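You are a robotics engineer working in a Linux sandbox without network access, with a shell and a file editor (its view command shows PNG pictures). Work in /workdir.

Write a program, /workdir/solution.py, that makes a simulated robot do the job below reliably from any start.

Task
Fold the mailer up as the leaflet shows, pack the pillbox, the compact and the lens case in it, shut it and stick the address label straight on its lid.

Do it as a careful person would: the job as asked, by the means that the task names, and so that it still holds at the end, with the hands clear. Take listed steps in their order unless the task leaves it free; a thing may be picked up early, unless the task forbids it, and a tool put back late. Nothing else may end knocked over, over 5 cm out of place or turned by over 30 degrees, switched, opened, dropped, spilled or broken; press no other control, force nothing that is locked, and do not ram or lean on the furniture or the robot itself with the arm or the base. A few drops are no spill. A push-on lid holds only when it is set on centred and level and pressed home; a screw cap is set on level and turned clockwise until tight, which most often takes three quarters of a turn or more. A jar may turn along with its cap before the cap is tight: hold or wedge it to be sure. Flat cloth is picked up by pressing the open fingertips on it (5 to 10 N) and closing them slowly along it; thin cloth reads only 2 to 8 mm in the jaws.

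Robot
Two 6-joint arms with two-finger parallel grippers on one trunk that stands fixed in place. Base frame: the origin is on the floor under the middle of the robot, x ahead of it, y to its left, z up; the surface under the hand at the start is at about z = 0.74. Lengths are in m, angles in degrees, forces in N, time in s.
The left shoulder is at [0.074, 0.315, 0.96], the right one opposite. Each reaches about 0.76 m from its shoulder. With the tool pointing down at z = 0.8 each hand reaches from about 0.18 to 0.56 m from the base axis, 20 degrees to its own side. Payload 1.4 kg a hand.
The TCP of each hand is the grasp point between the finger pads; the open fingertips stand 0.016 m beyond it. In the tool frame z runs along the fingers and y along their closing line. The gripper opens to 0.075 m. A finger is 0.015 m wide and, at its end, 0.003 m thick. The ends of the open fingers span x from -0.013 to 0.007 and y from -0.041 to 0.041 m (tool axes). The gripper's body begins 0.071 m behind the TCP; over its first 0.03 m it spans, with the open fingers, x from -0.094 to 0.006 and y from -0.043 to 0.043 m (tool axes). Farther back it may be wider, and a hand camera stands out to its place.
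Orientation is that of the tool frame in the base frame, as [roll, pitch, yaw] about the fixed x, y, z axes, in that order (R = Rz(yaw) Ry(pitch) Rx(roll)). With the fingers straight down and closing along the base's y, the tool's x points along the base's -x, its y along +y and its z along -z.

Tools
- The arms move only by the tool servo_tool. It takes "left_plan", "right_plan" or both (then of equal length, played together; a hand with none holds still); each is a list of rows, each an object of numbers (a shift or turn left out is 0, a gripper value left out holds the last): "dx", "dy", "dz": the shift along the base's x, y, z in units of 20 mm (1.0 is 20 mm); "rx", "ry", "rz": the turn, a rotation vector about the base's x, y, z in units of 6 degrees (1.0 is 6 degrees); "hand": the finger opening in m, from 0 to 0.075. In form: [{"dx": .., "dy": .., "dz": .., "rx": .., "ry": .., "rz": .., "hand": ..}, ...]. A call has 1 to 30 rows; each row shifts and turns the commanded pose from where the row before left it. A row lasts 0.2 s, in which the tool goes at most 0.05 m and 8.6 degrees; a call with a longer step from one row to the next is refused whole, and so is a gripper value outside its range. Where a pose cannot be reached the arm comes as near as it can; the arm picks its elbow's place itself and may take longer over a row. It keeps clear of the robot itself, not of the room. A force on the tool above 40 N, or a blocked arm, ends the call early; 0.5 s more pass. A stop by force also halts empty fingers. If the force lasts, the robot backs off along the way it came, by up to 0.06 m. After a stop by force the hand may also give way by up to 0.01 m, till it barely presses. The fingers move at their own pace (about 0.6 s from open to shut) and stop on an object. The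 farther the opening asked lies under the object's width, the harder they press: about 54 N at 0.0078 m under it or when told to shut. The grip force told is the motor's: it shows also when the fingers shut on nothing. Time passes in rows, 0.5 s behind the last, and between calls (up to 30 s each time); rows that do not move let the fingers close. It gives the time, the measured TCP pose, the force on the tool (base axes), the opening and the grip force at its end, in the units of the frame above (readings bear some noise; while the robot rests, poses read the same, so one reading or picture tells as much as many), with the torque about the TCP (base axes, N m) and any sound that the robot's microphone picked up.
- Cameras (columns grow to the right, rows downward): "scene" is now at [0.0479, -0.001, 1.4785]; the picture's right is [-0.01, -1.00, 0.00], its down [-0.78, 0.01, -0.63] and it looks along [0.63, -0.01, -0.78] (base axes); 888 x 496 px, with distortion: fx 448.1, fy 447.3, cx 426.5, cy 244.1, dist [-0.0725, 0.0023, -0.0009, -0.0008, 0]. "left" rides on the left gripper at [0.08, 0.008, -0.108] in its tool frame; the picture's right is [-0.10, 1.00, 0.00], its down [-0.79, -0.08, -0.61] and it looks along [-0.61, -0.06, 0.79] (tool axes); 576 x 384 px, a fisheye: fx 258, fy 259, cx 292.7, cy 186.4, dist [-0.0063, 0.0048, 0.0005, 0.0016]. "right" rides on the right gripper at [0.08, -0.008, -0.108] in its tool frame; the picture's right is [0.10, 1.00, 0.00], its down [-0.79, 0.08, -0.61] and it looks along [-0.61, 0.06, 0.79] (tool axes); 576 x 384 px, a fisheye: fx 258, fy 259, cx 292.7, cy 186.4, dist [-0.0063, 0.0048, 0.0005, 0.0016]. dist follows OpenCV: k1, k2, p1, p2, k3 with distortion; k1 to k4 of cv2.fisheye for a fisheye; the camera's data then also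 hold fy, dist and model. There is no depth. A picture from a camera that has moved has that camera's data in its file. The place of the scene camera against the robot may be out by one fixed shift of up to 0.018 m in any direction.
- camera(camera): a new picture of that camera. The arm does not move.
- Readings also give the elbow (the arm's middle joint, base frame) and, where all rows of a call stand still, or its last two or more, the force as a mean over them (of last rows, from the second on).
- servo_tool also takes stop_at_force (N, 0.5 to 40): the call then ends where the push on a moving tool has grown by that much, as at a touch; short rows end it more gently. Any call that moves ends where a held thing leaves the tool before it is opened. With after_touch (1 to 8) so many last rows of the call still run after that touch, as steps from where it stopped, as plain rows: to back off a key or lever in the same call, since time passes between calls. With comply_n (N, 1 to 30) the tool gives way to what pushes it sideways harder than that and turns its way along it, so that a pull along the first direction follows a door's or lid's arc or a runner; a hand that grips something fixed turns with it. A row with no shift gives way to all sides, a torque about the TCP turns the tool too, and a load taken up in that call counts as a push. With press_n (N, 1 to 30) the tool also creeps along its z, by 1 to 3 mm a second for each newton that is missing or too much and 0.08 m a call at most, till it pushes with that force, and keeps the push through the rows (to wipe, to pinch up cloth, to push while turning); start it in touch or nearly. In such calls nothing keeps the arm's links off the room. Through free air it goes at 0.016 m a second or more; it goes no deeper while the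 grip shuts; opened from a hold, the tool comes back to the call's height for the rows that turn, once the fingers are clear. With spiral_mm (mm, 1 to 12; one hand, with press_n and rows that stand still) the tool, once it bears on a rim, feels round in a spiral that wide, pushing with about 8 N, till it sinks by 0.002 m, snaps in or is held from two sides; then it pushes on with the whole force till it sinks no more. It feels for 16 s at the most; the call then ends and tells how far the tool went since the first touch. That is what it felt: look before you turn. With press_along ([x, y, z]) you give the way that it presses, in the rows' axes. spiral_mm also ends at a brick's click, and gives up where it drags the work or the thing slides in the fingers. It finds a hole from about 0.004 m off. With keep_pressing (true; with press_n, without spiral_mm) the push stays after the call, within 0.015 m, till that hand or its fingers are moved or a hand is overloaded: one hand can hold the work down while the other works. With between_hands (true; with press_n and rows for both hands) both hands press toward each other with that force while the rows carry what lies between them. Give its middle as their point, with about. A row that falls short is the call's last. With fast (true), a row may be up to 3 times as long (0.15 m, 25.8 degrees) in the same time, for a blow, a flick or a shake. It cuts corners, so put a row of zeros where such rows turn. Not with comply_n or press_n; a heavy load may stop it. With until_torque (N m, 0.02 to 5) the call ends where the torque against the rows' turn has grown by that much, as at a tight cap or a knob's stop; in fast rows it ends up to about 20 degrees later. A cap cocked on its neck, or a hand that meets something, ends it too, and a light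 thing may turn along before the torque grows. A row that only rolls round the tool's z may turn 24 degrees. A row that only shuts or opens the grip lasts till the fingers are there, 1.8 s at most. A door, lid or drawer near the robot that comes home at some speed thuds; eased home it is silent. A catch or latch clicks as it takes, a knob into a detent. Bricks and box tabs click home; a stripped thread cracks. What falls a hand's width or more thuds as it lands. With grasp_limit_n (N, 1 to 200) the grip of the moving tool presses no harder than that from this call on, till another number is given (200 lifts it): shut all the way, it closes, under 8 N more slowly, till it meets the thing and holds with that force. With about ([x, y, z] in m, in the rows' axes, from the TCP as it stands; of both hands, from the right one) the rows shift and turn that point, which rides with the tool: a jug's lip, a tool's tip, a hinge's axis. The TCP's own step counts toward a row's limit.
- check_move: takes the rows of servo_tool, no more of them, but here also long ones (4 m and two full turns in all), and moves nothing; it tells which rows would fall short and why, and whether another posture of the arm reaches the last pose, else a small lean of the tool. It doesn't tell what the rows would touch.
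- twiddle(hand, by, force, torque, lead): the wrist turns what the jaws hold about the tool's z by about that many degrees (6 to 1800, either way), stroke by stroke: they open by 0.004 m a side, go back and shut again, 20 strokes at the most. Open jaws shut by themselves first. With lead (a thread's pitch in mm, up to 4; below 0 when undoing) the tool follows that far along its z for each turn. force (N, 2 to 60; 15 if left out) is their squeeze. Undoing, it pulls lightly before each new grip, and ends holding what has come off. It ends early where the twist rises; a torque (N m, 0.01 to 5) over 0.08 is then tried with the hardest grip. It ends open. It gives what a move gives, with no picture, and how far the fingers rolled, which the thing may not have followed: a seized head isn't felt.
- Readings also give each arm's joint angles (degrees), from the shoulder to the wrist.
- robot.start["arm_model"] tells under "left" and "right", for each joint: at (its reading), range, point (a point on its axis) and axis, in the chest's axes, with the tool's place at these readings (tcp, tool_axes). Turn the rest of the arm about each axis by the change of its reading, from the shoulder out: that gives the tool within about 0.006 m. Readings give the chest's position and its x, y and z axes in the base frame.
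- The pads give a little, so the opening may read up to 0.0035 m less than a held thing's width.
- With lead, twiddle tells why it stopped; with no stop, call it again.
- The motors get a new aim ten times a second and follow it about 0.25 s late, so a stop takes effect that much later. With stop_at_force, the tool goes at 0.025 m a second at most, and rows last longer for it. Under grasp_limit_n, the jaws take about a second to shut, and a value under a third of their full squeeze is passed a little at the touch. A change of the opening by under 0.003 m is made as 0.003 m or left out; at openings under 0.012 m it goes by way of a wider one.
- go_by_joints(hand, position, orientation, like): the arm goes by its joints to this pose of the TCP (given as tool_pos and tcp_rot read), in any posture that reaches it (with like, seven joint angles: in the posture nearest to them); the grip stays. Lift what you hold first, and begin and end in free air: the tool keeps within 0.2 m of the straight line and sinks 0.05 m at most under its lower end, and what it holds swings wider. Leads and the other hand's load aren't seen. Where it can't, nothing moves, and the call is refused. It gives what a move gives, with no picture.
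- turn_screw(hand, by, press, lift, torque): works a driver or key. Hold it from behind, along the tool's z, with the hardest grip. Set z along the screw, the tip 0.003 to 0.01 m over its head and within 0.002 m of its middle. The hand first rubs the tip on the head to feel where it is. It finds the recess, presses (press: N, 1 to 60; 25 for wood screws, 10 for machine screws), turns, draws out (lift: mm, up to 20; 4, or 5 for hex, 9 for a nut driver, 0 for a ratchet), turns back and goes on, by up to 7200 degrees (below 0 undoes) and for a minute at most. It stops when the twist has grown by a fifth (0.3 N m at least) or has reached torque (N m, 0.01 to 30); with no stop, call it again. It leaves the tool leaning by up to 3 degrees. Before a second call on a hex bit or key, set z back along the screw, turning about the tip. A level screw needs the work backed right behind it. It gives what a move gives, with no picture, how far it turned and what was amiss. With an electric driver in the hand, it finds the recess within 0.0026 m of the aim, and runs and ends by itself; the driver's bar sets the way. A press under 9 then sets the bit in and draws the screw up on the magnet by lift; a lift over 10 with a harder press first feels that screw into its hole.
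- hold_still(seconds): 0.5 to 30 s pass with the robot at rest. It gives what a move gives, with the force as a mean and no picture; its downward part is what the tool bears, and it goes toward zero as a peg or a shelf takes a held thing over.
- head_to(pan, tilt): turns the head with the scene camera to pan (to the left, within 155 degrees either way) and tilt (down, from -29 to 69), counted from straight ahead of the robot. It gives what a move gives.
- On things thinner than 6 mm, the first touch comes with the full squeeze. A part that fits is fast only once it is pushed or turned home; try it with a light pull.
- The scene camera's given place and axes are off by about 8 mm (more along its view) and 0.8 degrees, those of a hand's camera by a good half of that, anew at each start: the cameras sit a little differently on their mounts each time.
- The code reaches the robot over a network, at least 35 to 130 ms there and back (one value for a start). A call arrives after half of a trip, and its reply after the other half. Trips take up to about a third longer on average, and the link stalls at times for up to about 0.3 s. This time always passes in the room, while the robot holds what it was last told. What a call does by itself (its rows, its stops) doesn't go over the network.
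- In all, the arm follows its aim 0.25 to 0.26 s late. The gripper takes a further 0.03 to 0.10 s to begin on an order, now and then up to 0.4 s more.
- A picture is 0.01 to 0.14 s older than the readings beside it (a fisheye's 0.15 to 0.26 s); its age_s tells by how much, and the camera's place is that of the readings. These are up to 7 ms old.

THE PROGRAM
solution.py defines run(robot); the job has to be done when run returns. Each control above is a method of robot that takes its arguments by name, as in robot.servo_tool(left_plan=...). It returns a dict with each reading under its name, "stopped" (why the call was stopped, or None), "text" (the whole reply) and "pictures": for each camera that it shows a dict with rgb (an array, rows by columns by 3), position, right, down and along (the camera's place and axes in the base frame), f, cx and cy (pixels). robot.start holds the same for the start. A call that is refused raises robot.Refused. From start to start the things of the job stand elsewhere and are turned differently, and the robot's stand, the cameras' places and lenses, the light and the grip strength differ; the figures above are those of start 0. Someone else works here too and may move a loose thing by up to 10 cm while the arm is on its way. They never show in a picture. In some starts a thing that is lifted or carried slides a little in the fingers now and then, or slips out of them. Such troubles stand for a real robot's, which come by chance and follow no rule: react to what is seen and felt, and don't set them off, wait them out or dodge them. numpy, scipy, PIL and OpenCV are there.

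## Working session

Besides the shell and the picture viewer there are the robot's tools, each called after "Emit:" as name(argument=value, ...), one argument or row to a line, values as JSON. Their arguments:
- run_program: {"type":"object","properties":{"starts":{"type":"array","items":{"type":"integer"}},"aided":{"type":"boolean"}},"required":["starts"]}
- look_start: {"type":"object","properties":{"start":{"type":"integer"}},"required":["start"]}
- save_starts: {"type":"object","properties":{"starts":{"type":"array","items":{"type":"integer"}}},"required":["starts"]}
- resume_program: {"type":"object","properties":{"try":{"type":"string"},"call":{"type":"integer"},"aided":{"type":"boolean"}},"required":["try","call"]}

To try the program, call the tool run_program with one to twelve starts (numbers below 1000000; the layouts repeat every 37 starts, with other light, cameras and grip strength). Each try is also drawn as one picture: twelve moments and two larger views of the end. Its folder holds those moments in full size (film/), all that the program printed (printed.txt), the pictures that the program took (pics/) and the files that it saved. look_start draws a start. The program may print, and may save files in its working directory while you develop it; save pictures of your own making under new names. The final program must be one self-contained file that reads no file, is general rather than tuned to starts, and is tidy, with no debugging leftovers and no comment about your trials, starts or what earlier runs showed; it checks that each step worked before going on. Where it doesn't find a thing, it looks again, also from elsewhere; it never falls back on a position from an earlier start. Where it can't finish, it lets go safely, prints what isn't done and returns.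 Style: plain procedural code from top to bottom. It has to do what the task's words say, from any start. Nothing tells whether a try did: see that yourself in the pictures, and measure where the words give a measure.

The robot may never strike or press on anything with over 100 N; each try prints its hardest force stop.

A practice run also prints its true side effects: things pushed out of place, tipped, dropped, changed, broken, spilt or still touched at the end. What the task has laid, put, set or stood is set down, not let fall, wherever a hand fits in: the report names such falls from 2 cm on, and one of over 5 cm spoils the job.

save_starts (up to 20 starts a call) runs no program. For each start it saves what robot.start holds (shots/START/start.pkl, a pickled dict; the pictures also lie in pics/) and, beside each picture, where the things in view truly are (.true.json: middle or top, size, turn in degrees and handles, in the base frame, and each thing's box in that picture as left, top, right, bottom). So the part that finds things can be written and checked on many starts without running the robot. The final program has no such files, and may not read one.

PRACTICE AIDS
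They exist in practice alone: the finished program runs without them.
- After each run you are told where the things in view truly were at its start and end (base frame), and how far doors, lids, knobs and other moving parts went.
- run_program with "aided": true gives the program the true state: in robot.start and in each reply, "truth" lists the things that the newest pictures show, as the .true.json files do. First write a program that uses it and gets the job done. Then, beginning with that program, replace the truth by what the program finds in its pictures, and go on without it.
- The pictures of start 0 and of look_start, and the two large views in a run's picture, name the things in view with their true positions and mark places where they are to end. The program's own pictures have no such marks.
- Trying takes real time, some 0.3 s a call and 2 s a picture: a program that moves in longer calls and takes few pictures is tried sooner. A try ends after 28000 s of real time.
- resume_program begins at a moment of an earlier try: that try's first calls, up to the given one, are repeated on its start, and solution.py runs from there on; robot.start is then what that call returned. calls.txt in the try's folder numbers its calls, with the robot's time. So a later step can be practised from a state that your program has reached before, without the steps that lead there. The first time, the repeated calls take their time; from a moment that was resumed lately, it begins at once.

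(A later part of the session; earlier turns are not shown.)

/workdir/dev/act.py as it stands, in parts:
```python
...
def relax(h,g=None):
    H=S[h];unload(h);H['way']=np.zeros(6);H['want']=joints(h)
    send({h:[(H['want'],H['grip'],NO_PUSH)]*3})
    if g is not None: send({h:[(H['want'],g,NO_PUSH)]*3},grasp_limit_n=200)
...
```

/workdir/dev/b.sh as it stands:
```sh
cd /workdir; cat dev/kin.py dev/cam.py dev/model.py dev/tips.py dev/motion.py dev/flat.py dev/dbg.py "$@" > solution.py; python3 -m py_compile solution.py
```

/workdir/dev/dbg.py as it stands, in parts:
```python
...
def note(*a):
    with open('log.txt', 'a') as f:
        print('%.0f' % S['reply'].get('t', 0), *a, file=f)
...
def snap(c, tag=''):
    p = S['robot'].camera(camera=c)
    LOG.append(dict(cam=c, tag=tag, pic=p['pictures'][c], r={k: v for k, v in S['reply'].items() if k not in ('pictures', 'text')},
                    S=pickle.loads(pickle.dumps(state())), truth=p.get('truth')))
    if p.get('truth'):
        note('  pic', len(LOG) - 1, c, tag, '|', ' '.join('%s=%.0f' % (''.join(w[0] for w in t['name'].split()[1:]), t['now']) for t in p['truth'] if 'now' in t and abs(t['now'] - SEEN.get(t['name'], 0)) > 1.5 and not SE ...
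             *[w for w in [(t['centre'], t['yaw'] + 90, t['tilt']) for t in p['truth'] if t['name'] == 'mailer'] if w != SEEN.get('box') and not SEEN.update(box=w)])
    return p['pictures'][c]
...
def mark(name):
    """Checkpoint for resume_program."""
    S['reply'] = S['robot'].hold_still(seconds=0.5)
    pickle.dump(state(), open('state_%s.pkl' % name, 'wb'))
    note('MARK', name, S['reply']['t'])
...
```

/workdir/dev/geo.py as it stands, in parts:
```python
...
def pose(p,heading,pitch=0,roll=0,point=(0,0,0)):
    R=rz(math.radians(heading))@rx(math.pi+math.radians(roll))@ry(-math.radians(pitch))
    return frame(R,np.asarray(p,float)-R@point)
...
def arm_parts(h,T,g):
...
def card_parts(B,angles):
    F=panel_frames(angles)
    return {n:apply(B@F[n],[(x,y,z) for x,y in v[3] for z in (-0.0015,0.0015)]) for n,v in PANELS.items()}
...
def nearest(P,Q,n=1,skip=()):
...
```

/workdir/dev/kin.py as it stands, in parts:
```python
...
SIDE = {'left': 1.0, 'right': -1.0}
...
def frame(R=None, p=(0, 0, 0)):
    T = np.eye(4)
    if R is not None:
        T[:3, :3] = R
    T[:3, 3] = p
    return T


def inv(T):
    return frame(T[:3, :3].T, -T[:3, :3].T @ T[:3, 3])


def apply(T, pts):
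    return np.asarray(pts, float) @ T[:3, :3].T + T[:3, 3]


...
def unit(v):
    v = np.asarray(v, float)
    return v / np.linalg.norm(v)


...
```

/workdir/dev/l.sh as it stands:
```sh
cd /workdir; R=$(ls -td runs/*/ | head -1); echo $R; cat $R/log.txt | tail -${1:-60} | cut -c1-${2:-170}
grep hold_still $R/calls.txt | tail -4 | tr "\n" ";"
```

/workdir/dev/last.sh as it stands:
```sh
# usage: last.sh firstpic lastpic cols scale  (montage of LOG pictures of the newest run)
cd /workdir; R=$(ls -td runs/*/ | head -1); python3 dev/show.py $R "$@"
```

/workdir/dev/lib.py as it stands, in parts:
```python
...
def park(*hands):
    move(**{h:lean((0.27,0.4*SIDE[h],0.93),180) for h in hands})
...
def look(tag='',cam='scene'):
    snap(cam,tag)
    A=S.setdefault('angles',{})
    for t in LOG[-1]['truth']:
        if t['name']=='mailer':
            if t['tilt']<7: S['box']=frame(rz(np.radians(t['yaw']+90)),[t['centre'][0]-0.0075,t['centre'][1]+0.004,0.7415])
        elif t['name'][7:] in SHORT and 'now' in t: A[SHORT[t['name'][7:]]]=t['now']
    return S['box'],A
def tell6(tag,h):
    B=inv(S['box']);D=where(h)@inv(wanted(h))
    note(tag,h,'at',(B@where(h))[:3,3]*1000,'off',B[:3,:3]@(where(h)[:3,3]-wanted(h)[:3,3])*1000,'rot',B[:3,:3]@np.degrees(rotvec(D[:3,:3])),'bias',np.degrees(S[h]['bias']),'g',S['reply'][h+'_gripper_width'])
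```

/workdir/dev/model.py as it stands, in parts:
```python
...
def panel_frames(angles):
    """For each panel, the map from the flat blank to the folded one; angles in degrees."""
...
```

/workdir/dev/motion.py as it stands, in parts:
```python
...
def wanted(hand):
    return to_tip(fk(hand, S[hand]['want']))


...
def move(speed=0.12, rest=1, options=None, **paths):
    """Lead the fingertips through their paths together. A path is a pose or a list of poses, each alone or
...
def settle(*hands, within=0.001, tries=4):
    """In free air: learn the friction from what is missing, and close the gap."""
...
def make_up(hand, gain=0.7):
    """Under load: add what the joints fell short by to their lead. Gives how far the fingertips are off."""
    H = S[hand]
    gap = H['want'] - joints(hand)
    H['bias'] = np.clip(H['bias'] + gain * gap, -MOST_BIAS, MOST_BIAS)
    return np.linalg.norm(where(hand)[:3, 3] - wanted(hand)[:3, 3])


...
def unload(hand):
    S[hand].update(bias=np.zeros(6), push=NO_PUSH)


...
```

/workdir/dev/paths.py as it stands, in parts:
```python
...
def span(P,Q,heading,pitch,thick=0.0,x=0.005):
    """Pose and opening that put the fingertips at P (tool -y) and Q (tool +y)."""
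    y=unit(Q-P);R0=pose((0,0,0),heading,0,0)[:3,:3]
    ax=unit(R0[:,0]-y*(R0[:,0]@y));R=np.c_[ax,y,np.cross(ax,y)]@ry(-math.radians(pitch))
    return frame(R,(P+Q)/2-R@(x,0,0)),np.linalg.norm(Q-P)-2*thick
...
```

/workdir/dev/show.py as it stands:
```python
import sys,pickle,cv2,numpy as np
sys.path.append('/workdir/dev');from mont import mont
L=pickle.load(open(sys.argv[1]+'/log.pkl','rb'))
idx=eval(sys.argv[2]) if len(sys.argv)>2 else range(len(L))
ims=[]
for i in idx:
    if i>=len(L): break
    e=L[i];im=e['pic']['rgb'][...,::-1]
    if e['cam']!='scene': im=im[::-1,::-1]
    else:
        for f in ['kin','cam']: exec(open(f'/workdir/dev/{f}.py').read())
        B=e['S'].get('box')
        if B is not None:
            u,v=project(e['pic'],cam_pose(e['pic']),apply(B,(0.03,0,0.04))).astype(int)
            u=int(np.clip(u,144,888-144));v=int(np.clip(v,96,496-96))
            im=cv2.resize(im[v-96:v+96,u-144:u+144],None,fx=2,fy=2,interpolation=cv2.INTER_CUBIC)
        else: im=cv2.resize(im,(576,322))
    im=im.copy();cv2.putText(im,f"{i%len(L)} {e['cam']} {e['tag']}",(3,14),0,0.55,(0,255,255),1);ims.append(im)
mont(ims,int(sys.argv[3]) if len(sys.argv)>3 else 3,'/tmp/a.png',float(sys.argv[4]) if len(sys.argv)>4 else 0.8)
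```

View /tmp/a.png

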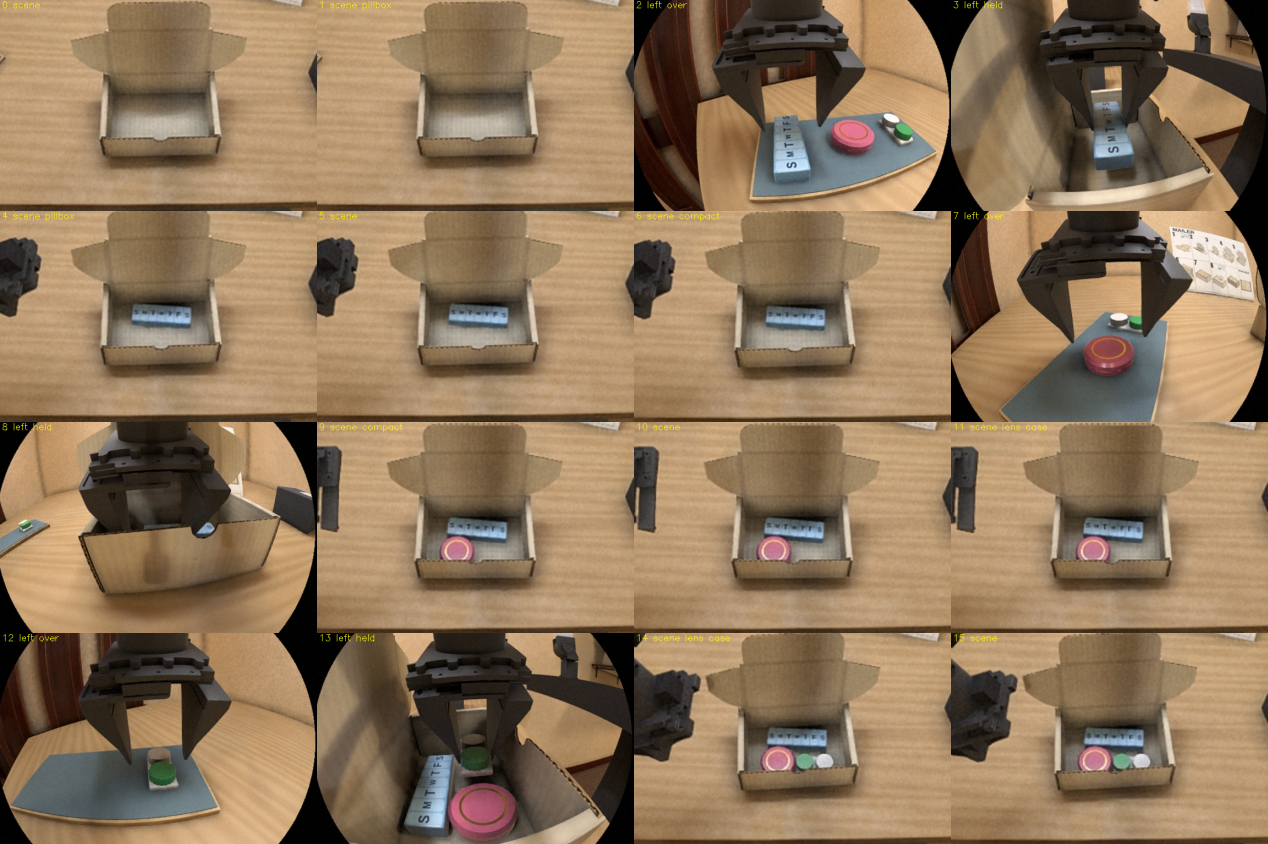

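View /workdir/runs/061_start0/film.png

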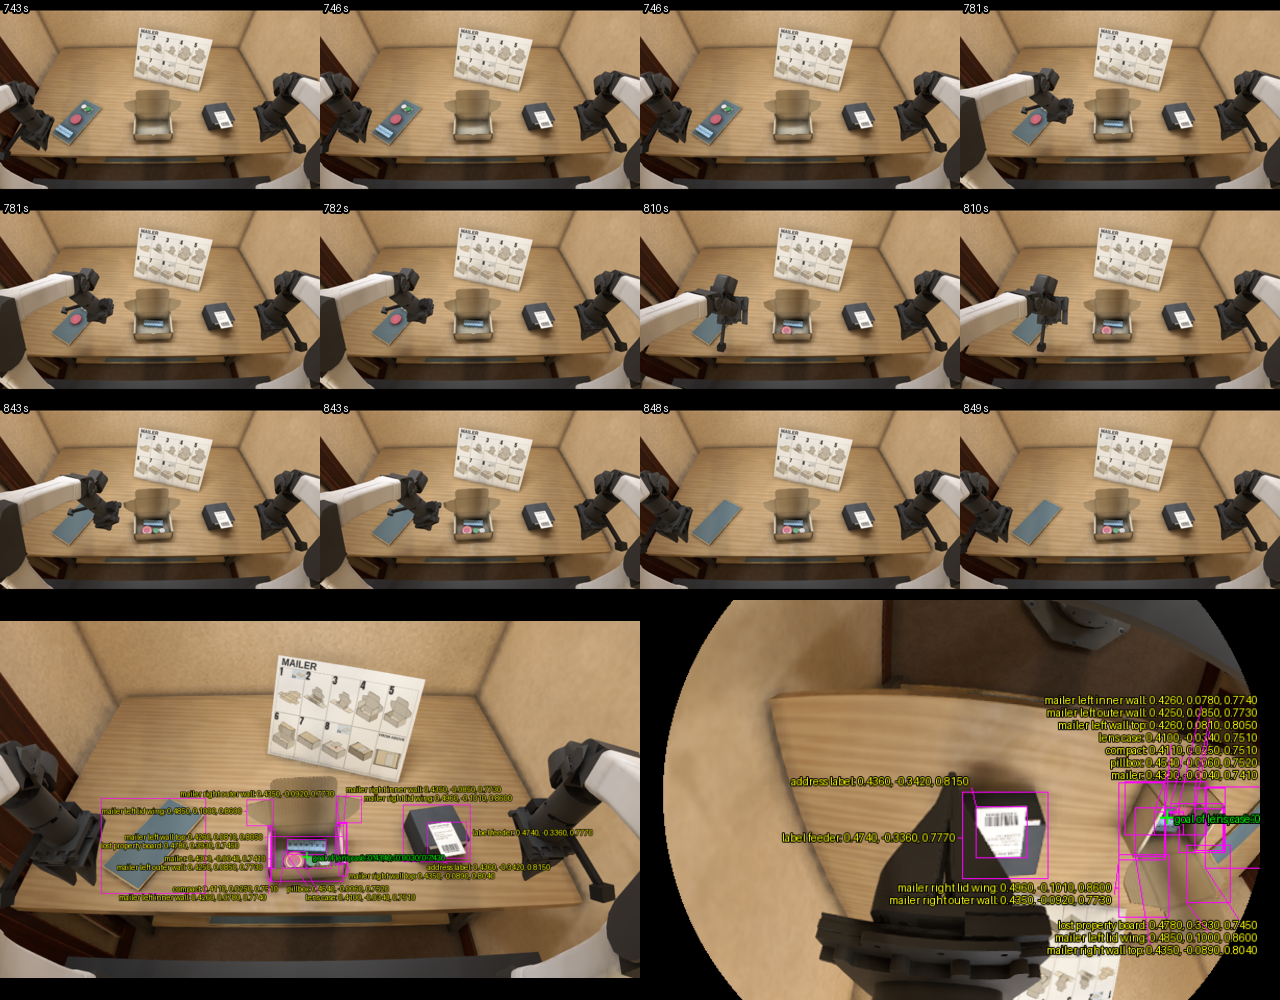

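```bash
cd /workdir; cat >> dev/paths.py <<'EOF'
def tuck_key(B,h,th,lam=0,g=None,f=0,Y=0.03,pitch=40,deep=0.03,m=0):
    s=SIDE[h];A={'back':90,'lid':lam,'tuck':th};F=panel_frames(A);F0=panel_frames({'back':90})['tuck']
    T=B@F['tuck']@inv(F0)@pose((0.0565,s*Y,0.2315-deep),180-90*s,pitch,0,(0.002,0,0))
    tip=(inv(B)@T)[:3,3];d=unit(np.array((0.0565-m/max(f,1e-6),tip[1],0.063))-tip)
    return (T,g,B[:3,:3]@d*f)
def wing_keys(B,h,most=162):
    s=SIDE[h];n=h+' wing'
    def at(e,pitch,roll,f=0,r=0.038,z=0.125,off=0.006):
        F=panel_frames({'back':90,n:e})[n]
        return (B@pose(apply(F,(0.0565+z,s*(0.077+r),-off)),180,pitch,s*roll,(0.002,0,0)),0.0,B[:3,:3]@F[:3,2]*f)
    return [at(0,8,48,0,0.11,0.17,-0.0),at(0,5,48,0,0.085,0.15,0.02),at(0,3,48,0,0.04,off=0.02)],[at(0,3,48,1.5),at(25,8,46,2.5),at(55,18,40,2.5),at(90,30,30,2.5),at(120,38,24,2.5),at(140,40,22,2.5),at(most,42,18,2.7)],[at(135,40,22),at(110,38,26),at(80,30,32,off=0.015),at(80,25,35,z=0.16,off=0.06)]
EOF
cat > /tmp/g1.py <<'EOF'
exec(open('/workdir/dev/geo.py').read())
exec(open('/workdir/dev/act.py').read());exec(open('/workdir/dev/paths.py').read())
A0={'front':90,'back':90}
for h in SIDE: A0.update({h+' outer':90,h+' top':90,h+' inner':90,h+' front ear':90,h+' back ear':90})
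for bx in (0.42,0.45):
  B=frame(None,(bx,0,0.7415));print('box',bx)
  for X,roll in ((0,0),(-0.012,0),(-0.016,0)):
    P,q,m=arm_parts('left',B@pose((X,0,0.0065),90,26,roll,(0.002,0,0)),0.032);print('pack',X,nearest(P,card_parts(B,A0),3,skip=('floor',)))
  H,q,m=arm_parts('right',tuck_key(B,'right',0)[0],0.003);print('holder',np.degrees(q),np.degrees(m))
  H2,q,m=arm_parts('left',tuck_key(B,'left',0)[0],0.02);print('both',nearest(H,H2,1))
  a,b,c=wing_keys(B,'left')
  for k,e in zip(a+b+c,(0,0,0,0,25,55,90,120,140,162,135,110,95,95)):
    P,q,m=arm_parts('left',k[0],0);print(e,round(np.degrees(m)),nearest(P,card_parts(B,dict(A0,**{'left wing':e})),1,skip=('left wing',)),nearest(P,H,1))
  for pitch in (25,40):
    print('twist',pitch,[(th,round(np.degrees(arm_parts('left',tuck_key(B,'left',th,pitch=pitch)[0],0.003)[2]))) for th in (0,20,40,60,70,80,90,100)])
  P,q,m=arm_parts('left',tuck_key(B,'left',85)[0],0.003);print(np.degrees(q),[v.min(0)*1000 for k,v in P.items() if k in('fore','j4','m5','l4')])
EOF
python3 /tmp/g1.py
```

```text
box 0.42
pack 0 [(0.0, 'm5', 'lid'), (0.0, 'm5', 'tuck'), (0.0, 'rail', 'lid')]
pack -0.012 [(0.0, 'm5', 'tuck'), (4.1, 'f-3', 'front'), (5.2, 'm5', 'lid')]
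pack -0.016 [(0.0, 'f-2', 'front'), (0.0, 'f-3', 'front'), (0.0, 'm5', 'tuck')]
holder [ 24.3  37.6  63.3  60.1 -35.9 -59.5] 27.883247246433587
both [(16.8, 'f+3', 'f-3')]
0 33 [(107.6, 'f-0', 'lid')] [(213.2, 'f-0', 'f+0')]
0 32 [(83.8, 'f-0', 'lid')] [(193.5, 'f-0', 'f-0')]
0 38 [(40.2, 'f-0', 'lid')] [(161.3, 'f-0', 'f-0')]
0 41 [(35.9, 'f-0', 'lid')] [(159.2, 'f-0', 'f+0')]
25 44 [(35.7, 'f-0', 'lid')] [(158.4, 'f-0', 'f+0')]
55 55 [(33.3, 'f-0', 'lid')] [(149.3, 'f-1', 'f+0')]
90 54 [(31.6, 'f-2', 'lid')] [(121.4, 'm5', 'f+3')]
120 52 [(19.7, 'f-3', 'tuck')] [(76.7, 'm5', 'f+3')]
140 54 [(12.0, 'f-3', 'tuck')] [(57.4, 'm5', 'rail')]
162 59 [(3.2, 'f-3', 'tuck')] [(33.8, 'm5', 'rail')]
135 54 [(14.7, 'f-3', 'tuck')] [(60.3, 'm5', 'rail')]
110 50 [(27.0, 'f-3', 'tuck')] [(90.2, 'm5', 'f+3')]
95 53 [(35.4, 'f-0', 'lid')] [(140.1, 'rail', 'f+1')]
95 61 [(67.8, 'f-0', 'lid')] [(173.3, 'f-0', 'f+0')]
twist 25 [(0, 10), (20, 47), (40, 58), (60, 42), (70, 35), (80, 17), (90, -5), (100, -24)]
twist 40 [(0, 28), (20, 58), (40, 54), (60, 35), (70, 29), (80, 11), (90, -10), (100, -26)]
[-40.6  32.4 149.1 -87.8  -0.5  86.7] [array([231.7,  65.7, 964.2]), array([187.3, 108.2, 914.6]), array([170.6, 107. , 902. ]), array([187.5, 120.4, 935.2])]
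box 0.45
pack 0 [(0.0, 'm5', 'lid'), (0.0, 'm5', 'tuck'), (0.0, 'rail', 'lid')]
pack -0.012 [(0.0, 'm5', 'tuck'), (4.1, 'f-3', 'front'), (4.5, 'm5', 'lid')]
pack -0.016 [(0.0, 'f-2', 'front'), (0.0, 'f-3', 'front'), (0.0, 'm5', 'tuck')]
holder [ 22.8  46.9  47.1  67.9 -36.3 -61.2] 20.13474806566384
both [(16.8, 'f+3', 'f-3')]
0 29 [(107.6, 'f-0', 'lid')] [(213.2, 'f-0', 'f+0')]
0 24 [(83.8, 'f-0', 'lid')] [(193.5, 'f-0', 'f-0')]
0 30 [(40.2, 'f-0', 'lid')] [(161.3, 'f-0', 'f-0')]
0 35 [(35.9, 'f-0', 'lid')] [(159.2, 'f-0', 'f+0')]
25 44 [(35.7, 'f-0', 'lid')] [(158.4, 'f-0', 'f+0')]
55 55 [(33.3, 'f-0', 'lid')] [(149.3, 'f-1', 'f+0')]
90 62 [(31.6, 'f-2', 'lid')] [(122.5, 'rail', 'f+1')]
120 59 [(19.7, 'f-3', 'tuck')] [(78.3, 'm5', 'f+3')]
140 61 [(12.0, 'f-3', 'tuck')] [(59.7, 'm5', 'f+3')]
162 66 [(3.2, 'f-3', 'tuck')] [(36.2, 'm5', 'rail')]
135 60 [(14.7, 'f-3', 'tuck')] [(62.6, 'm5', 'rail')]
110 57 [(27.0, 'f-3', 'tuck')] [(91.9, 'm5', 'f+3')]
95 61 [(35.4, 'f-0', 'lid')] [(140.1, 'rail', 'f+1')]
95 61 [(67.8, 'f-0', 'lid')] [(173.3, 'f-0', 'f+0')]
twist 25 [(0, -25), (20, 44), (40, 56), (60, 47), (70, 40), (80, 20), (90, -1), (100, -19)]
twist 40 [(0, 20), (20, 56), (40, 52), (60, 41), (70, 34), (80, 14), (90, -5), (100, -21)]
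[-37.1  34.1 143.5 -83.8   3.   87. ] [array([261.8,  66.3, 964.2]), array([215. , 105.6, 914.6]), array([198.2, 103.5, 902. ]), array([206.9, 121.2, 934.7])]
```

```bash
cd /workdir; cat > dev/exp40.py <<'EOF'
FROM='061_start0/state_packed'
def grab_tuck(B,o):
    T=tuck_key(B,o,0)[0];out=frame(None,B[:3,:3]@(-0.0,SIDE[o]*0.05,0.045))@T
    move(**{o:[(frame(None,B[:3,:3]@(-0.03,SIDE[o]*0.15,0.03))@T,0.04),out]},speed=0.15);settle(o);snap(o,'tuck')
    move(**{o:T},speed=0.06);settle(o,tries=2)
    move(**{o:[(None,0.012),(None,0.0)]},rest=3,options=dict(grasp_limit_n=200));tell6('gripped',o)
    move(**{o:[tuck_key(B,o,0,f=5),tuck_key(B,o,0,f=10)]});tell6('pressed',o)
def drop_tuck(B,o):
    relax(o,0.03);T=wanted(o)
    move(**{o:[frame(None,B[:3,:3]@(0,SIDE[o]*0.05,0.04))@T,frame(None,B[:3,:3]@(-0.05,SIDE[o]*0.2,0.0))@T]},speed=0.15)
def wing(B,h):
    a,b,c=wing_keys(B,h)
    move(**{h:a},speed=0.15);settle(h,tries=2)
    for k in b:
        move(**{h:k},speed=0.06);tell6('wing',h)
        if k is b[3] or k is b[-1]: snap(h,'wing');snap('scene','wing')
    unload(h);move(**{h:c},speed=0.1)
def work():
    B,A=look()
    grab_tuck(B,'right');look('held')
    wing(B,'left');look('left wing')
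    drop_tuck(B,'right');B,A=look('free')
    grab_tuck(B,'left');look('held')
    wing(B,'right');park('right');look('right wing')
    mark('winged')
    for th in (15,30,45,60,70,78):
        move(left=tuck_key(B,'left',th,f=6),speed=0.06);tell6('twist %d'%th,'left');make_up('left',0.5)
        if th in (45,78): look('twist')
    snap('right','twist')
    unload('left');move(left=[tuck_key(B,'left',th) for th in (60,45)],speed=0.08)
    relax('left',0.03);T=wanted('left')
    move(left=[frame(None,B[:3,:3]@(-0.03,0.04,0.03))@T,frame(None,B[:3,:3]@(-0.05,0.2,0.0))@T],speed=0.12)
    park('left');look('twisted');snap('right','twisted')
    mark('twisted')
EOF
sh dev/b.sh dev/lib.py dev/act.py dev/paths.py dev/exp40.py
```

```text
(no output)
```

Emit:
resume_program(
  try="061_start0",
  call=531,
  aided=true,
)

```text
start 0: the program ran to its end; ended at 954 s after 79 calls; force stops 0; side effects: none; picture: runs/062_start0/film.png
truly, at the start (base frame, m): mailer middle [0.463, 0.016, 0.741], turned -89.0 degrees; pillbox middle [0.403, 0.433, 0.759], turned 62.0 degrees; mailer inside top [0.467, 0.016, 0.743], turned -89.0 degrees; compact middle [0.474, 0.395, 0.758], turned 62.0 degrees; lens case middle [0.544, 0.357, 0.758], turned 62.0 degrees; address label middle [0.436, -0.342, 0.815], turned -82.0 degrees; label feeder middle [0.474, -0.336, 0.777], turned -82.0 degrees; mailer right inner wall middle [0.466, -0.173, 0.741], turned to 0.0 degrees (shut 90.0, open 0.0); mailer right wall top middle [0.465, -0.139, 0.741], turned to 0.0 degrees (shut 90.0, open 0.0); mailer right front ear middle [0.378, -0.095, 0.741], turned to -0.0 degrees (shut 90.0, open 0.0); lost property board middle [0.478, 0.392, 0.745], turned 62.0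 degrees; mailer right outer wall middle [0.465, -0.104, 0.741], turned to -0.0 degrees (shut 90.0, open 0.0)
truly, at the end (base frame, m): mailer middle [0.453, -0.006, 0.741], turned -88.0 degrees; pillbox middle [0.478, -0.008, 0.752], turned -93.0 degrees; mailer inside top [0.457, -0.006, 0.743], turned -88.0 degrees; compact middle [0.435, 0.022, 0.751], turned 63.0 degrees; lens case middle [0.433, -0.037, 0.751], turned -91.0 degrees; address label middle [0.436, -0.342, 0.815], turned -81.0 degrees; label feeder middle [0.474, -0.336, 0.777], turned -81.0 degrees; lost property board middle [0.478, 0.392, 0.745], turned 62.0 degrees; mailer left wall top middle [0.449, 0.079, 0.805], turned to 88.1 degrees (shut 90.0, open 0.0); mailer right front ear middle [0.425, -0.092, 0.772], turned to 89.5 degrees (shut 90.0, open 0.0); mailer right wall top middle [0.456, -0.091, 0.804], turned to 92.1 degrees (shut 90.0, open 0.0); mailer left lid wing middle [0.48, 0.073, 0.859], turned to 88.4 degrees (shut 90.0, open 0.0); mailer right lid wing middle [0.487, -0.083, 0.859], turned to 86.9 degrees (shut 90.0, open 0.0); mailer left outer wall middle [0.449, 0.083, 0.773], turned to 89.6 degrees (shut 90.0, open 0.0); mailer right outer wall middle [0.457, -0.094, 0.773], turned to 89.6 degrees (shut 90.0, open 0.0); mailer left inner wall middle [0.45, 0.075, 0.774], turned to 91.3 degrees (shut 90.0, open 0.0)
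truly, parts that move: mailer right inner wall turns from 90 (shut) to 0 (open) degrees: 0 at the start, 0 to 87.2 on the way, 87.2 at the end; mailer right wall top turns from 90 (shut) to 0 (open) degrees: 0 at the start, 0 to 92.3 on the way, 92.1 at the end; mailer right front ear turns from 90 (shut) to 0 (open) degrees: -0 at the start, -0 to 89.5 on the way, 89.5 at the end; mailer right outer wall turns from 90 (shut) to 0 (open) degrees: -0 at the start, -0 to 89.6 on the way, 89.6 at the end; mailer right lid wing turns from 90 (shut) to 0 (open) degrees: -1.4 at the start, -1.4 to 167.2 on the way, 86.9 at the end; mailer left wall top turns from 90 (shut) to 0 (open) degrees: 88.2 at the start, 88.1 to 88.2 on the way, 88.1 at the end; mailer left lid wing turns from 90 (shut) to 0 (open) degrees: -1.2 at the start, -1.2 to 168.8 on the way, 88.4 at the end; mailer left outer wall turns from 90 (shut) to 0 (open) degrees: 89.6 at the start, 89.6 to 89.6 on the way, 89.6 at the end
```

```bash
cd /workdir; sh dev/l.sh 80 200 | sed 's/bias.*g / g /' | grep -v '| *$'; sh dev/last.sh "range(0,20)" 4 0.55
```

```text
runs/062_start0/
849   pic 0 scene  | lwt=88 rwt=92 low=90 row=90 liw=91 riw=87 ([0.43, -0.004, 0.741], 3.0, 0)
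858   pic 1 right tuck | bw=89 fw=89
864 gripped right at [ 53.5 -28.9 198.9] off [-3.  -0.5 -3.9] rot [-0.1  0.8 -0.1]  g 0.002
866 pressed right at [ 52.1 -30.  196.3] off [-4.4 -1.6 -6.5] rot [-0.4  1.3  0.1]  g 0.002
866   pic 2 scene held | tf=-3 l=2 ([0.428, -0.004, 0.741], 3.0, 0)
873 wing left at [ 61.4 115.7 125.4] off [-5.1  0.7  0.3] rot [-0.4  1.5 -0.1]  g 0.0
874 wing left at [ 48.3 114.7 129.3] off [-1.6  0.7  4.1] rot [-0.9  0.6 -0. ]  g 0.0
876 wing left at [ 31.7 104.2 130.4] off [-1.   0.2  5. ] rot [-1.3  0.3 -0.1]  g 0.0
877 wing left at [ 20.1  79.1 133.7] off [-2.2 -4.3  7.9] rot [-2.2  0.2 -0.4]  g 0.0
877   pic 3 left wing | llw=92 tf=-6 lbe=90 lfe=90 bw=91 ([0.427, -0.005, 0.741], 4.0, 0)
879 wing left at [ 26.6  61.6 135.4] off [ 2.4 -2.   9.3] rot [-2.7 -0.5  0.4]  g 0.0
880 wing left at [ 29.1  48.5 132. ] off [-1.9 -3.6  5.8] rot [-2.9 -0.  -0.3]  g 0.0
882 wing left at [ 43.4  43.8 132.8] off [0.8 0.8 6.5] rot [-1.7 -0.8 -0.1]  g 0.0
882   pic 5 left wing | llw=169 tf=-1 l=0 ([0.428, -0.004, 0.742], 3.0, 0)
884   pic 7 scene left wing | llw=88 ([0.428, -0.004, 0.741], 3.0, 0)
905 gripped left at [ 57.5  27.9 207.4] off [ 1.  -0.6  4.6] rot [-0.  -0.   0.2]  g 0.002
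906 pressed left at [ 58.2  28.6 204.8] off [1.7 0.1 2. ] rot [0.5 0.1 0.4]  g 0.002
906   pic 10 scene held | tf=1 ([0.428, -0.004, 0.742], 3.0, 0)
913 wing right at [  61.5 -117.4  122.6] off [-3.  -2.4 -2.5] rot [-0.1  0.9 -0.2]  g 0.0
914 wing right at [  44.9 -116.2  125.1] off [-2.9 -2.  -0.1] rot [0.1 1.2 0. ]  g 0.0
916 wing right at [  25.7 -104.1  127.2] off [-5.   0.   1.8] rot [1.  1.  0.3]  g 0.0
918 wing right at [ 18.1 -79.5 129.6] off [-2.1  4.   3.7] rot [1.4 0.3 0.9]  g 0.0
918   pic 11 right wing | rlw=94 rfe=90 ([0.428, -0.005, 0.742], 3.0, 0)
920 wing right at [ 23.  -62.5 130. ] off [0.8 1.2 3.9] rot [0.9 0.1 0.1]  g 0.0
921 wing right at [ 30.4 -51.4 126.9] off [1.4 0.9 0.7] rot [ 0.9 -0.3 -0.1]  g 0.0
922 wing right at [ 44.4 -43.3 129.6] off [ 3.8 -0.2  3.3] rot [ 1.2 -0.9 -0.4]  g 0.0
922   pic 13 right wing | rlw=167
928   pic 15 scene right wing | rlw=87
930 MARK winged 929.6
932 twist 15 left at [ 36.4  30.3 202.3] off [-12.3   0.9   0.6] rot [ 0.5  2.6 -0.4]  g 0.002
933 twist 30 left at [ 30.5  31.5 199.1] off [-10.9   2.1   0.3] rot [0.3 1.8 0.1]  g 0.002
935 twist 45 left at [ 30.1  31.4 193.5] off [-5.1  2.  -0.4] rot [0.2 0.7 0.1]  g 0.002
935   pic 16 scene twist | tf=41 l=4 ([0.427, -0.004, 0.743], 2.0, 1)
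937 twist 60 left at [ 31.   29.3 187.4] off [ 0.2  0.4 -0.3] rot [-0.2 -0.6  0.2]  g 0.002
939 twist 70 left at [ 25.9  29.9 182.2] off [-2.7  0.9 -0.7] rot [-0.2 -0.1  0.2]  g 0.002
940 twist 78 left at [ 25.2  30.6 177.5] off [-2.1  1.7 -1.3] rot [-0.2  0.   0.4]  g 0.002
940   pic 17 scene twist | tf=77 ([0.428, -0.004, 0.743], 2.0, 1)
953   pic 19 scene twisted |  ([0.453, -0.006, 0.741], 2.0, 0)
954 MARK twisted 954.2
465 744.1 s hold_still;531 848.8 s hold_still;593 929.6 s hold_still;610 954.2 s hold_still;
```

View /tmp/a.png

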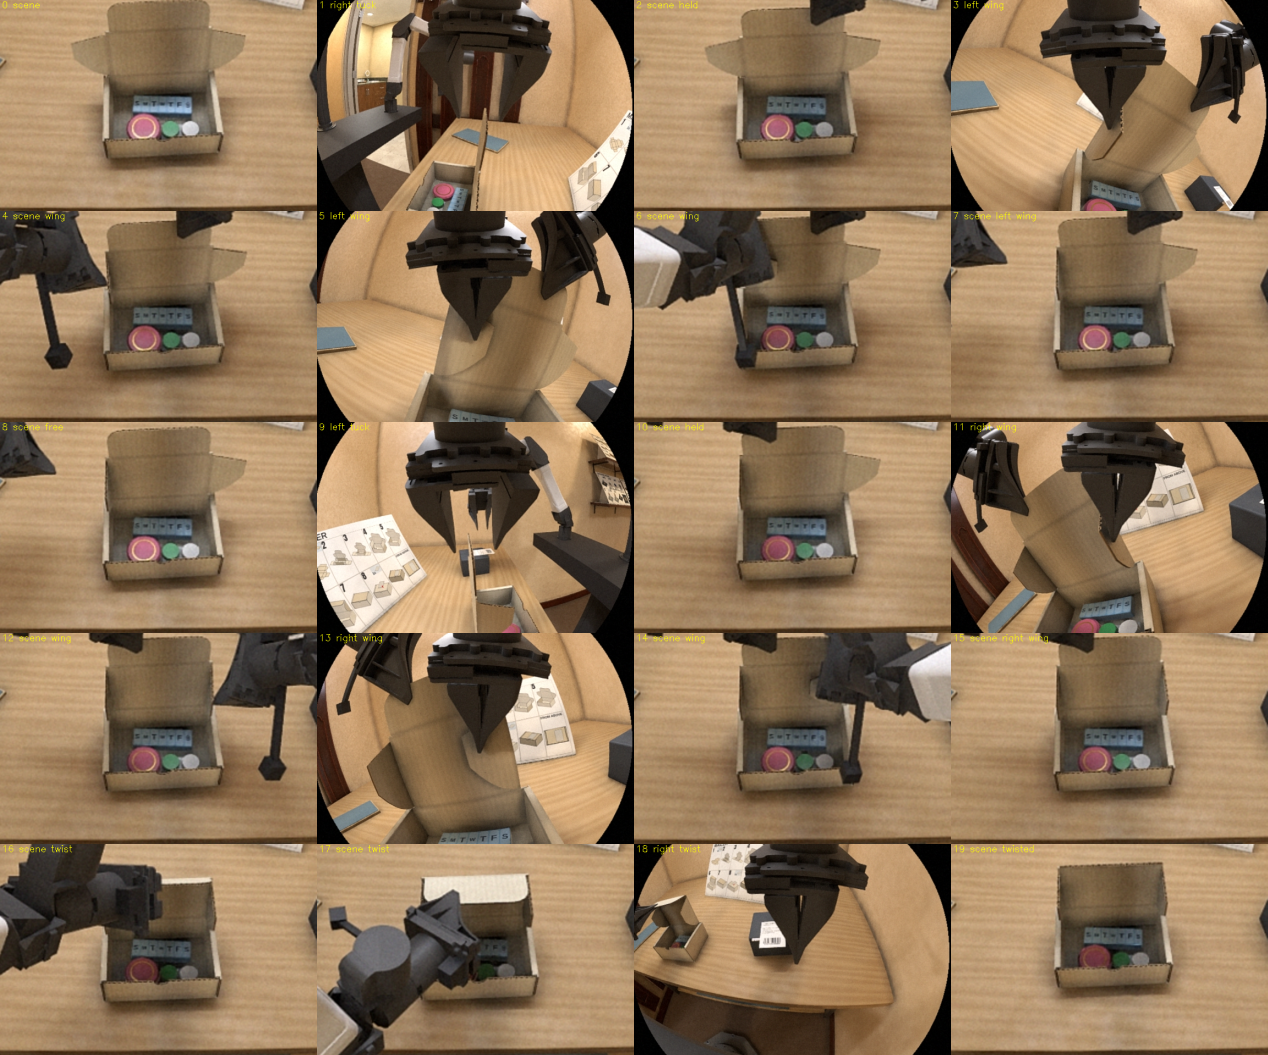

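```bash
cd /workdir; cat >> dev/paths.py <<'EOF'
def lid_key(B,h,lam,th,r,f=0,fl=0,roll=None,pitch=38,Y=0.0,gap=0.0015,lift=0):
    """front fingertip on the tuck at r, back fingertip on (or behind) the lid, jaws turned by roll toward the robot."""
    s=SIDE[h];F=panel_frames({'back':90,'lid':lam,'tuck':th})
    P=apply(F['tuck'],(0.229+r,Y,-gap-lift));roll=math.radians(max(0,lam-30) if roll is None else roll)
    y=np.array((math.cos(roll),0,math.sin(roll)));n=F['lid'][:3,2];O=apply(F['lid'],(0.229,Y,-gap-(0.006 if th<100 else 0)))
    Q=P+y*((O-P)@n/(y@n))
    T,g=span(*((P,Q) if s>0 else (Q,P)),180-90*s,pitch)
    return (B@T,g,B[:3,:3]@(F['tuck'][:3,2]*f+n*fl))
EOF
cat > dev/exp41.py <<'EOF'
FROM='062_start0/state_twisted'
def work():
    B,A=look();h='left';o='right'
    move(right=B@pose((-0.03,-0.2,0.1),270-25,30,0),speed=0.15);snap(o,'side')
    k=lid_key(B,h,0,42,0.046,lift=0.015);note(k[0][:3,1],k[1])
    move(left=[(frame(None,(-0.03,0.12,0.03))@k[0],k[1]),(frame(None,(0,0.01,0.02))@k[0]),k],speed=0.15);settle(h,tries=2);snap(h,'over');snap(o,'over')
    for lam,th,r,f,fl in ((0,45,0.046,1,0),(0,62,0.043,1.5,0),(0,78,0.039,2.5,0),(0,95,0.036,3.3,0),(0,110,0.034,3.5,0),(0,122,0.034,3.5,1),(12,124,0.034,3.5,3),(25,124,0.034,3.5,3),(38,124,0.034,3.5,3),(50,124,0.034,3.5,3),(58,122,0.033,3.5,3),(64,120,0.03,3.5,3)):
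        move(left=lid_key(B,h,lam,th,r,f,fl),speed=0.05);tell6('lid %d %d'%(lam,th),h);make_up(h,0.4);snap(o,'%d %d'%(lam,th))
    look('in')
    mark('entered')
EOF
sh dev/b.sh dev/lib.py dev/act.py dev/paths.py dev/exp41.py
```

```text
(no output)
```

Emit:
resume_program(
  try="062_start0",
  call=610,
  aided=true,
)

```text
start 0: the program ran to its end; ended at 983 s after 34 calls; force stops 0; side effects: lp box lid is still touched; lp box flap is still touched; picture: runs/063_start0/film.png
truly, at the start (base frame, m): mailer middle [0.463, 0.016, 0.741], turned -89.0 degrees; pillbox middle [0.403, 0.433, 0.759], turned 62.0 degrees; mailer inside top [0.467, 0.016, 0.743], turned -89.0 degrees; compact middle [0.474, 0.395, 0.758], turned 62.0 degrees; lens case middle [0.544, 0.357, 0.758], turned 62.0 degrees; address label middle [0.436, -0.342, 0.815], turned -82.0 degrees; label feeder middle [0.474, -0.336, 0.777], turned -82.0 degrees; mailer right inner wall middle [0.466, -0.173, 0.741], turned to 0.0 degrees (shut 90.0, open 0.0); mailer right wall top middle [0.465, -0.139, 0.741], turned to 0.0 degrees (shut 90.0, open 0.0); mailer right front ear middle [0.378, -0.095, 0.741], turned to -0.0 degrees (shut 90.0, open 0.0); lost property board middle [0.478, 0.392, 0.745], turned 62.0 degrees; mailer right outer wall middle [0.465, -0.104, 0.741], turned to -0.0 degrees (shut 90.0, open 0.0)
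truly, at the end (base frame, m): mailer middle [0.467, -0.002, 0.741], turned -87.0 degrees; pillbox middle [0.493, -0.004, 0.752], turned -92.0 degrees; compact middle [0.449, 0.027, 0.751], turned 64.0 degrees; lens case middle [0.448, -0.033, 0.751], turned -91.0 degrees; address label middle [0.436, -0.342, 0.815], turned -81.0 degrees; mailer tuck flap middle [0.39, -0.005, 0.807], turned to 38.5 degrees (shut 90.0, open 0.0); mailer lid middle [0.468, -0.002, 0.813], turned to 80.2 degrees (shut 90.0, open 0.0); mailer front wall middle [0.411, -0.004, 0.773], turned to 89.5 degrees (shut 90.0, open 0.0); mailer left wall top middle [0.463, 0.083, 0.805], turned to 88.0 degrees (shut 90.0, open 0.0); mailer left lid wing middle [0.461, 0.076, 0.79], turned to 88.8 degrees (shut 90.0, open 0.0); mailer right lid wing middle [0.468, -0.079, 0.79], turned to 88.8 degrees (shut 90.0, open 0.0); mailer right wall top middle [0.472, -0.087, 0.804], turned to 92.1 degrees (shut 90.0, open 0.0); mailer left inner wall middle [0.463, 0.08, 0.774], turned to 91.3 degrees (shut 90.0, open 0.0); mailer left outer wall middle [0.463, 0.087, 0.773], turned to 89.6 degrees (shut 90.0, open 0.0); mailer right inner wall middle [0.471, -0.083, 0.773], turned to 87.2 degrees (shut 90.0, open 0.0); mailer back wall middle [0.523, 0.001, 0.773], turned to 91.2 degrees (shut 90.0, open 0.0)
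truly, parts that move: mailer right inner wall turns from 90 (shut) to 0 (open) degrees: 0 at the start, 0 to 87.2 on the way, 87.2 at the end; mailer right wall top turns from 90 (shut) to 0 (open) degrees: 0 at the start, 0 to 92.2 on the way, 92.1 at the end; mailer right front ear turns from 90 (shut) to 0 (open) degrees: -0 at the start, -0 to -0 on the way, -0 at the end; mailer right outer wall turns from 90 (shut) to 0 (open) degrees: -0 at the start, -0 to 89.6 on the way, 89.6 at the end; mailer left lid wing turns from 90 (shut) to 0 (open) degrees: -1.2 at the start, -1.2 to 168.8 on the way, 88.8 at the end; mailer left wall top turns from 90 (shut) to 0 (open) degrees: 88.1 at the start, 88 to 88.1 on the way, 88 at the end; mailer right lid wing turns from 90 (shut) to 0 (open) degrees: -1.4 at the start, -1.4 to 167.2 on the way, 88.8 at the end; mailer left outer wall turns from 90 (shut) to 0 (open) degrees: 89.6 at the start, 89.6 to 89.6 on the way, 89.6 at the end
```

```bash
cd /workdir; sh dev/l.sh 80 200 | sed 's/bias.*g / g /' | grep -v '| *$'; sh dev/last.sh "range(1,17)" 4 0.55
```

```text
runs/063_start0/
954   pic 0 scene  | lwt=88 rwt=92 llw=88 rlw=87 low=90 row=90 liw=91 riw=87 ([0.453, -0.006, 0.741], 2.0, 0)
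958   pic 1 right side | fw=90 l=2 tf=36 bw=91
958 [1. 0. 0.] 0.026018118272130505
966 lid 0 45 left at [ 37.1   0.1 211.9] off [-7.4  4.   2.7] rot [0.8 1.6 0.2]  g 0.039
966   pic 4 right 0 45 | tf=41 l=4
967 lid 0 62 left at [ 38.5  -1.8 200.2] off [-3.1  2.1  3.1] rot [0.3 0.9 0.3]  g 0.045
967   pic 5 right 0 62 | tf=45 l=7
968 lid 0 78 left at [ 40.4  -1.8 184.1] off [-1.   2.1 -1.1] rot [0.5 0.2 0.5]  g 0.045
968   pic 6 right 0 78 | l=12
970 lid 0 95 left at [ 45.7  -5.9 172.4] off [ 3.4 -2.  -1.5] rot [ 0.1 -0.6  0.4]  g 0.045
970   pic 7 right 0 95 | tf=39 l=17 ([0.452, -0.006, 0.741], 2.0, 0)
971 lid 0 110 left at [ 47.2  -4.9 173.4] off [ 6.1 -1.   8. ] rot [-0.5 -1.7  0.6]  g 0.034
971   pic 8 right 0 110 | l=14
972 lid 0 122 left at [ 44.3  -5.9 172.5] off [ 1.9 -2.  13.6] rot [-1.6 -1.   0.2]  g 0.031
974 lid 12 124 left at [ 12.   -5.5 156.1] off [-12.6  -1.6   6.3] rot [-0.6  1.8 -0.9]  g 0.031
974   pic 10 right 12 124 | l=34
975 lid 25 124 left at [ -4.9  -0.9 127.5] off [-13.2   3.   -9.4] rot [ 0.8  2.9 -0.7]  g 0.0343
975   pic 11 right 25 124 | l=56 ([0.461, -0.002, 0.741], 2.0, 0)
977 lid 38 124 left at [ -8.2  -1.1 119.7] off [-2.3  2.9 -3.2] rot [0.5 0.3 0.1]  g 0.0343
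977   pic 12 right 38 124 | l=62 ([0.466, -0.002, 0.741], 3.0, 0)
979 lid 50 124 left at [-14.9  -1.3 111.7] off [2.1 2.6 3.1] rot [ 0.1 -0.8  0.4]  g 0.0343
979   pic 13 right 50 124 | l=69 rlw=89 ([0.467, -0.002, 0.741], 3.0, 0)
980 lid 58 122 left at [-19.7  -1.3 102.3] off [4.2 2.6 3.3] rot [ 0.2 -0.7  1. ]  g 0.034
980   pic 14 right 58 122 | l=75
982 lid 64 120 left at [-24.4   0.   94.9] off [5.2 4.  2.3] rot [ 0.2 -1.4  1.5]  g 0.034
982   pic 15 right 64 120 | l=80
983 MARK entered 983.2
531 848.8 s hold_still;593 929.6 s hold_still;610 954.2 s hold_still;644 983.2 s hold_still;
```

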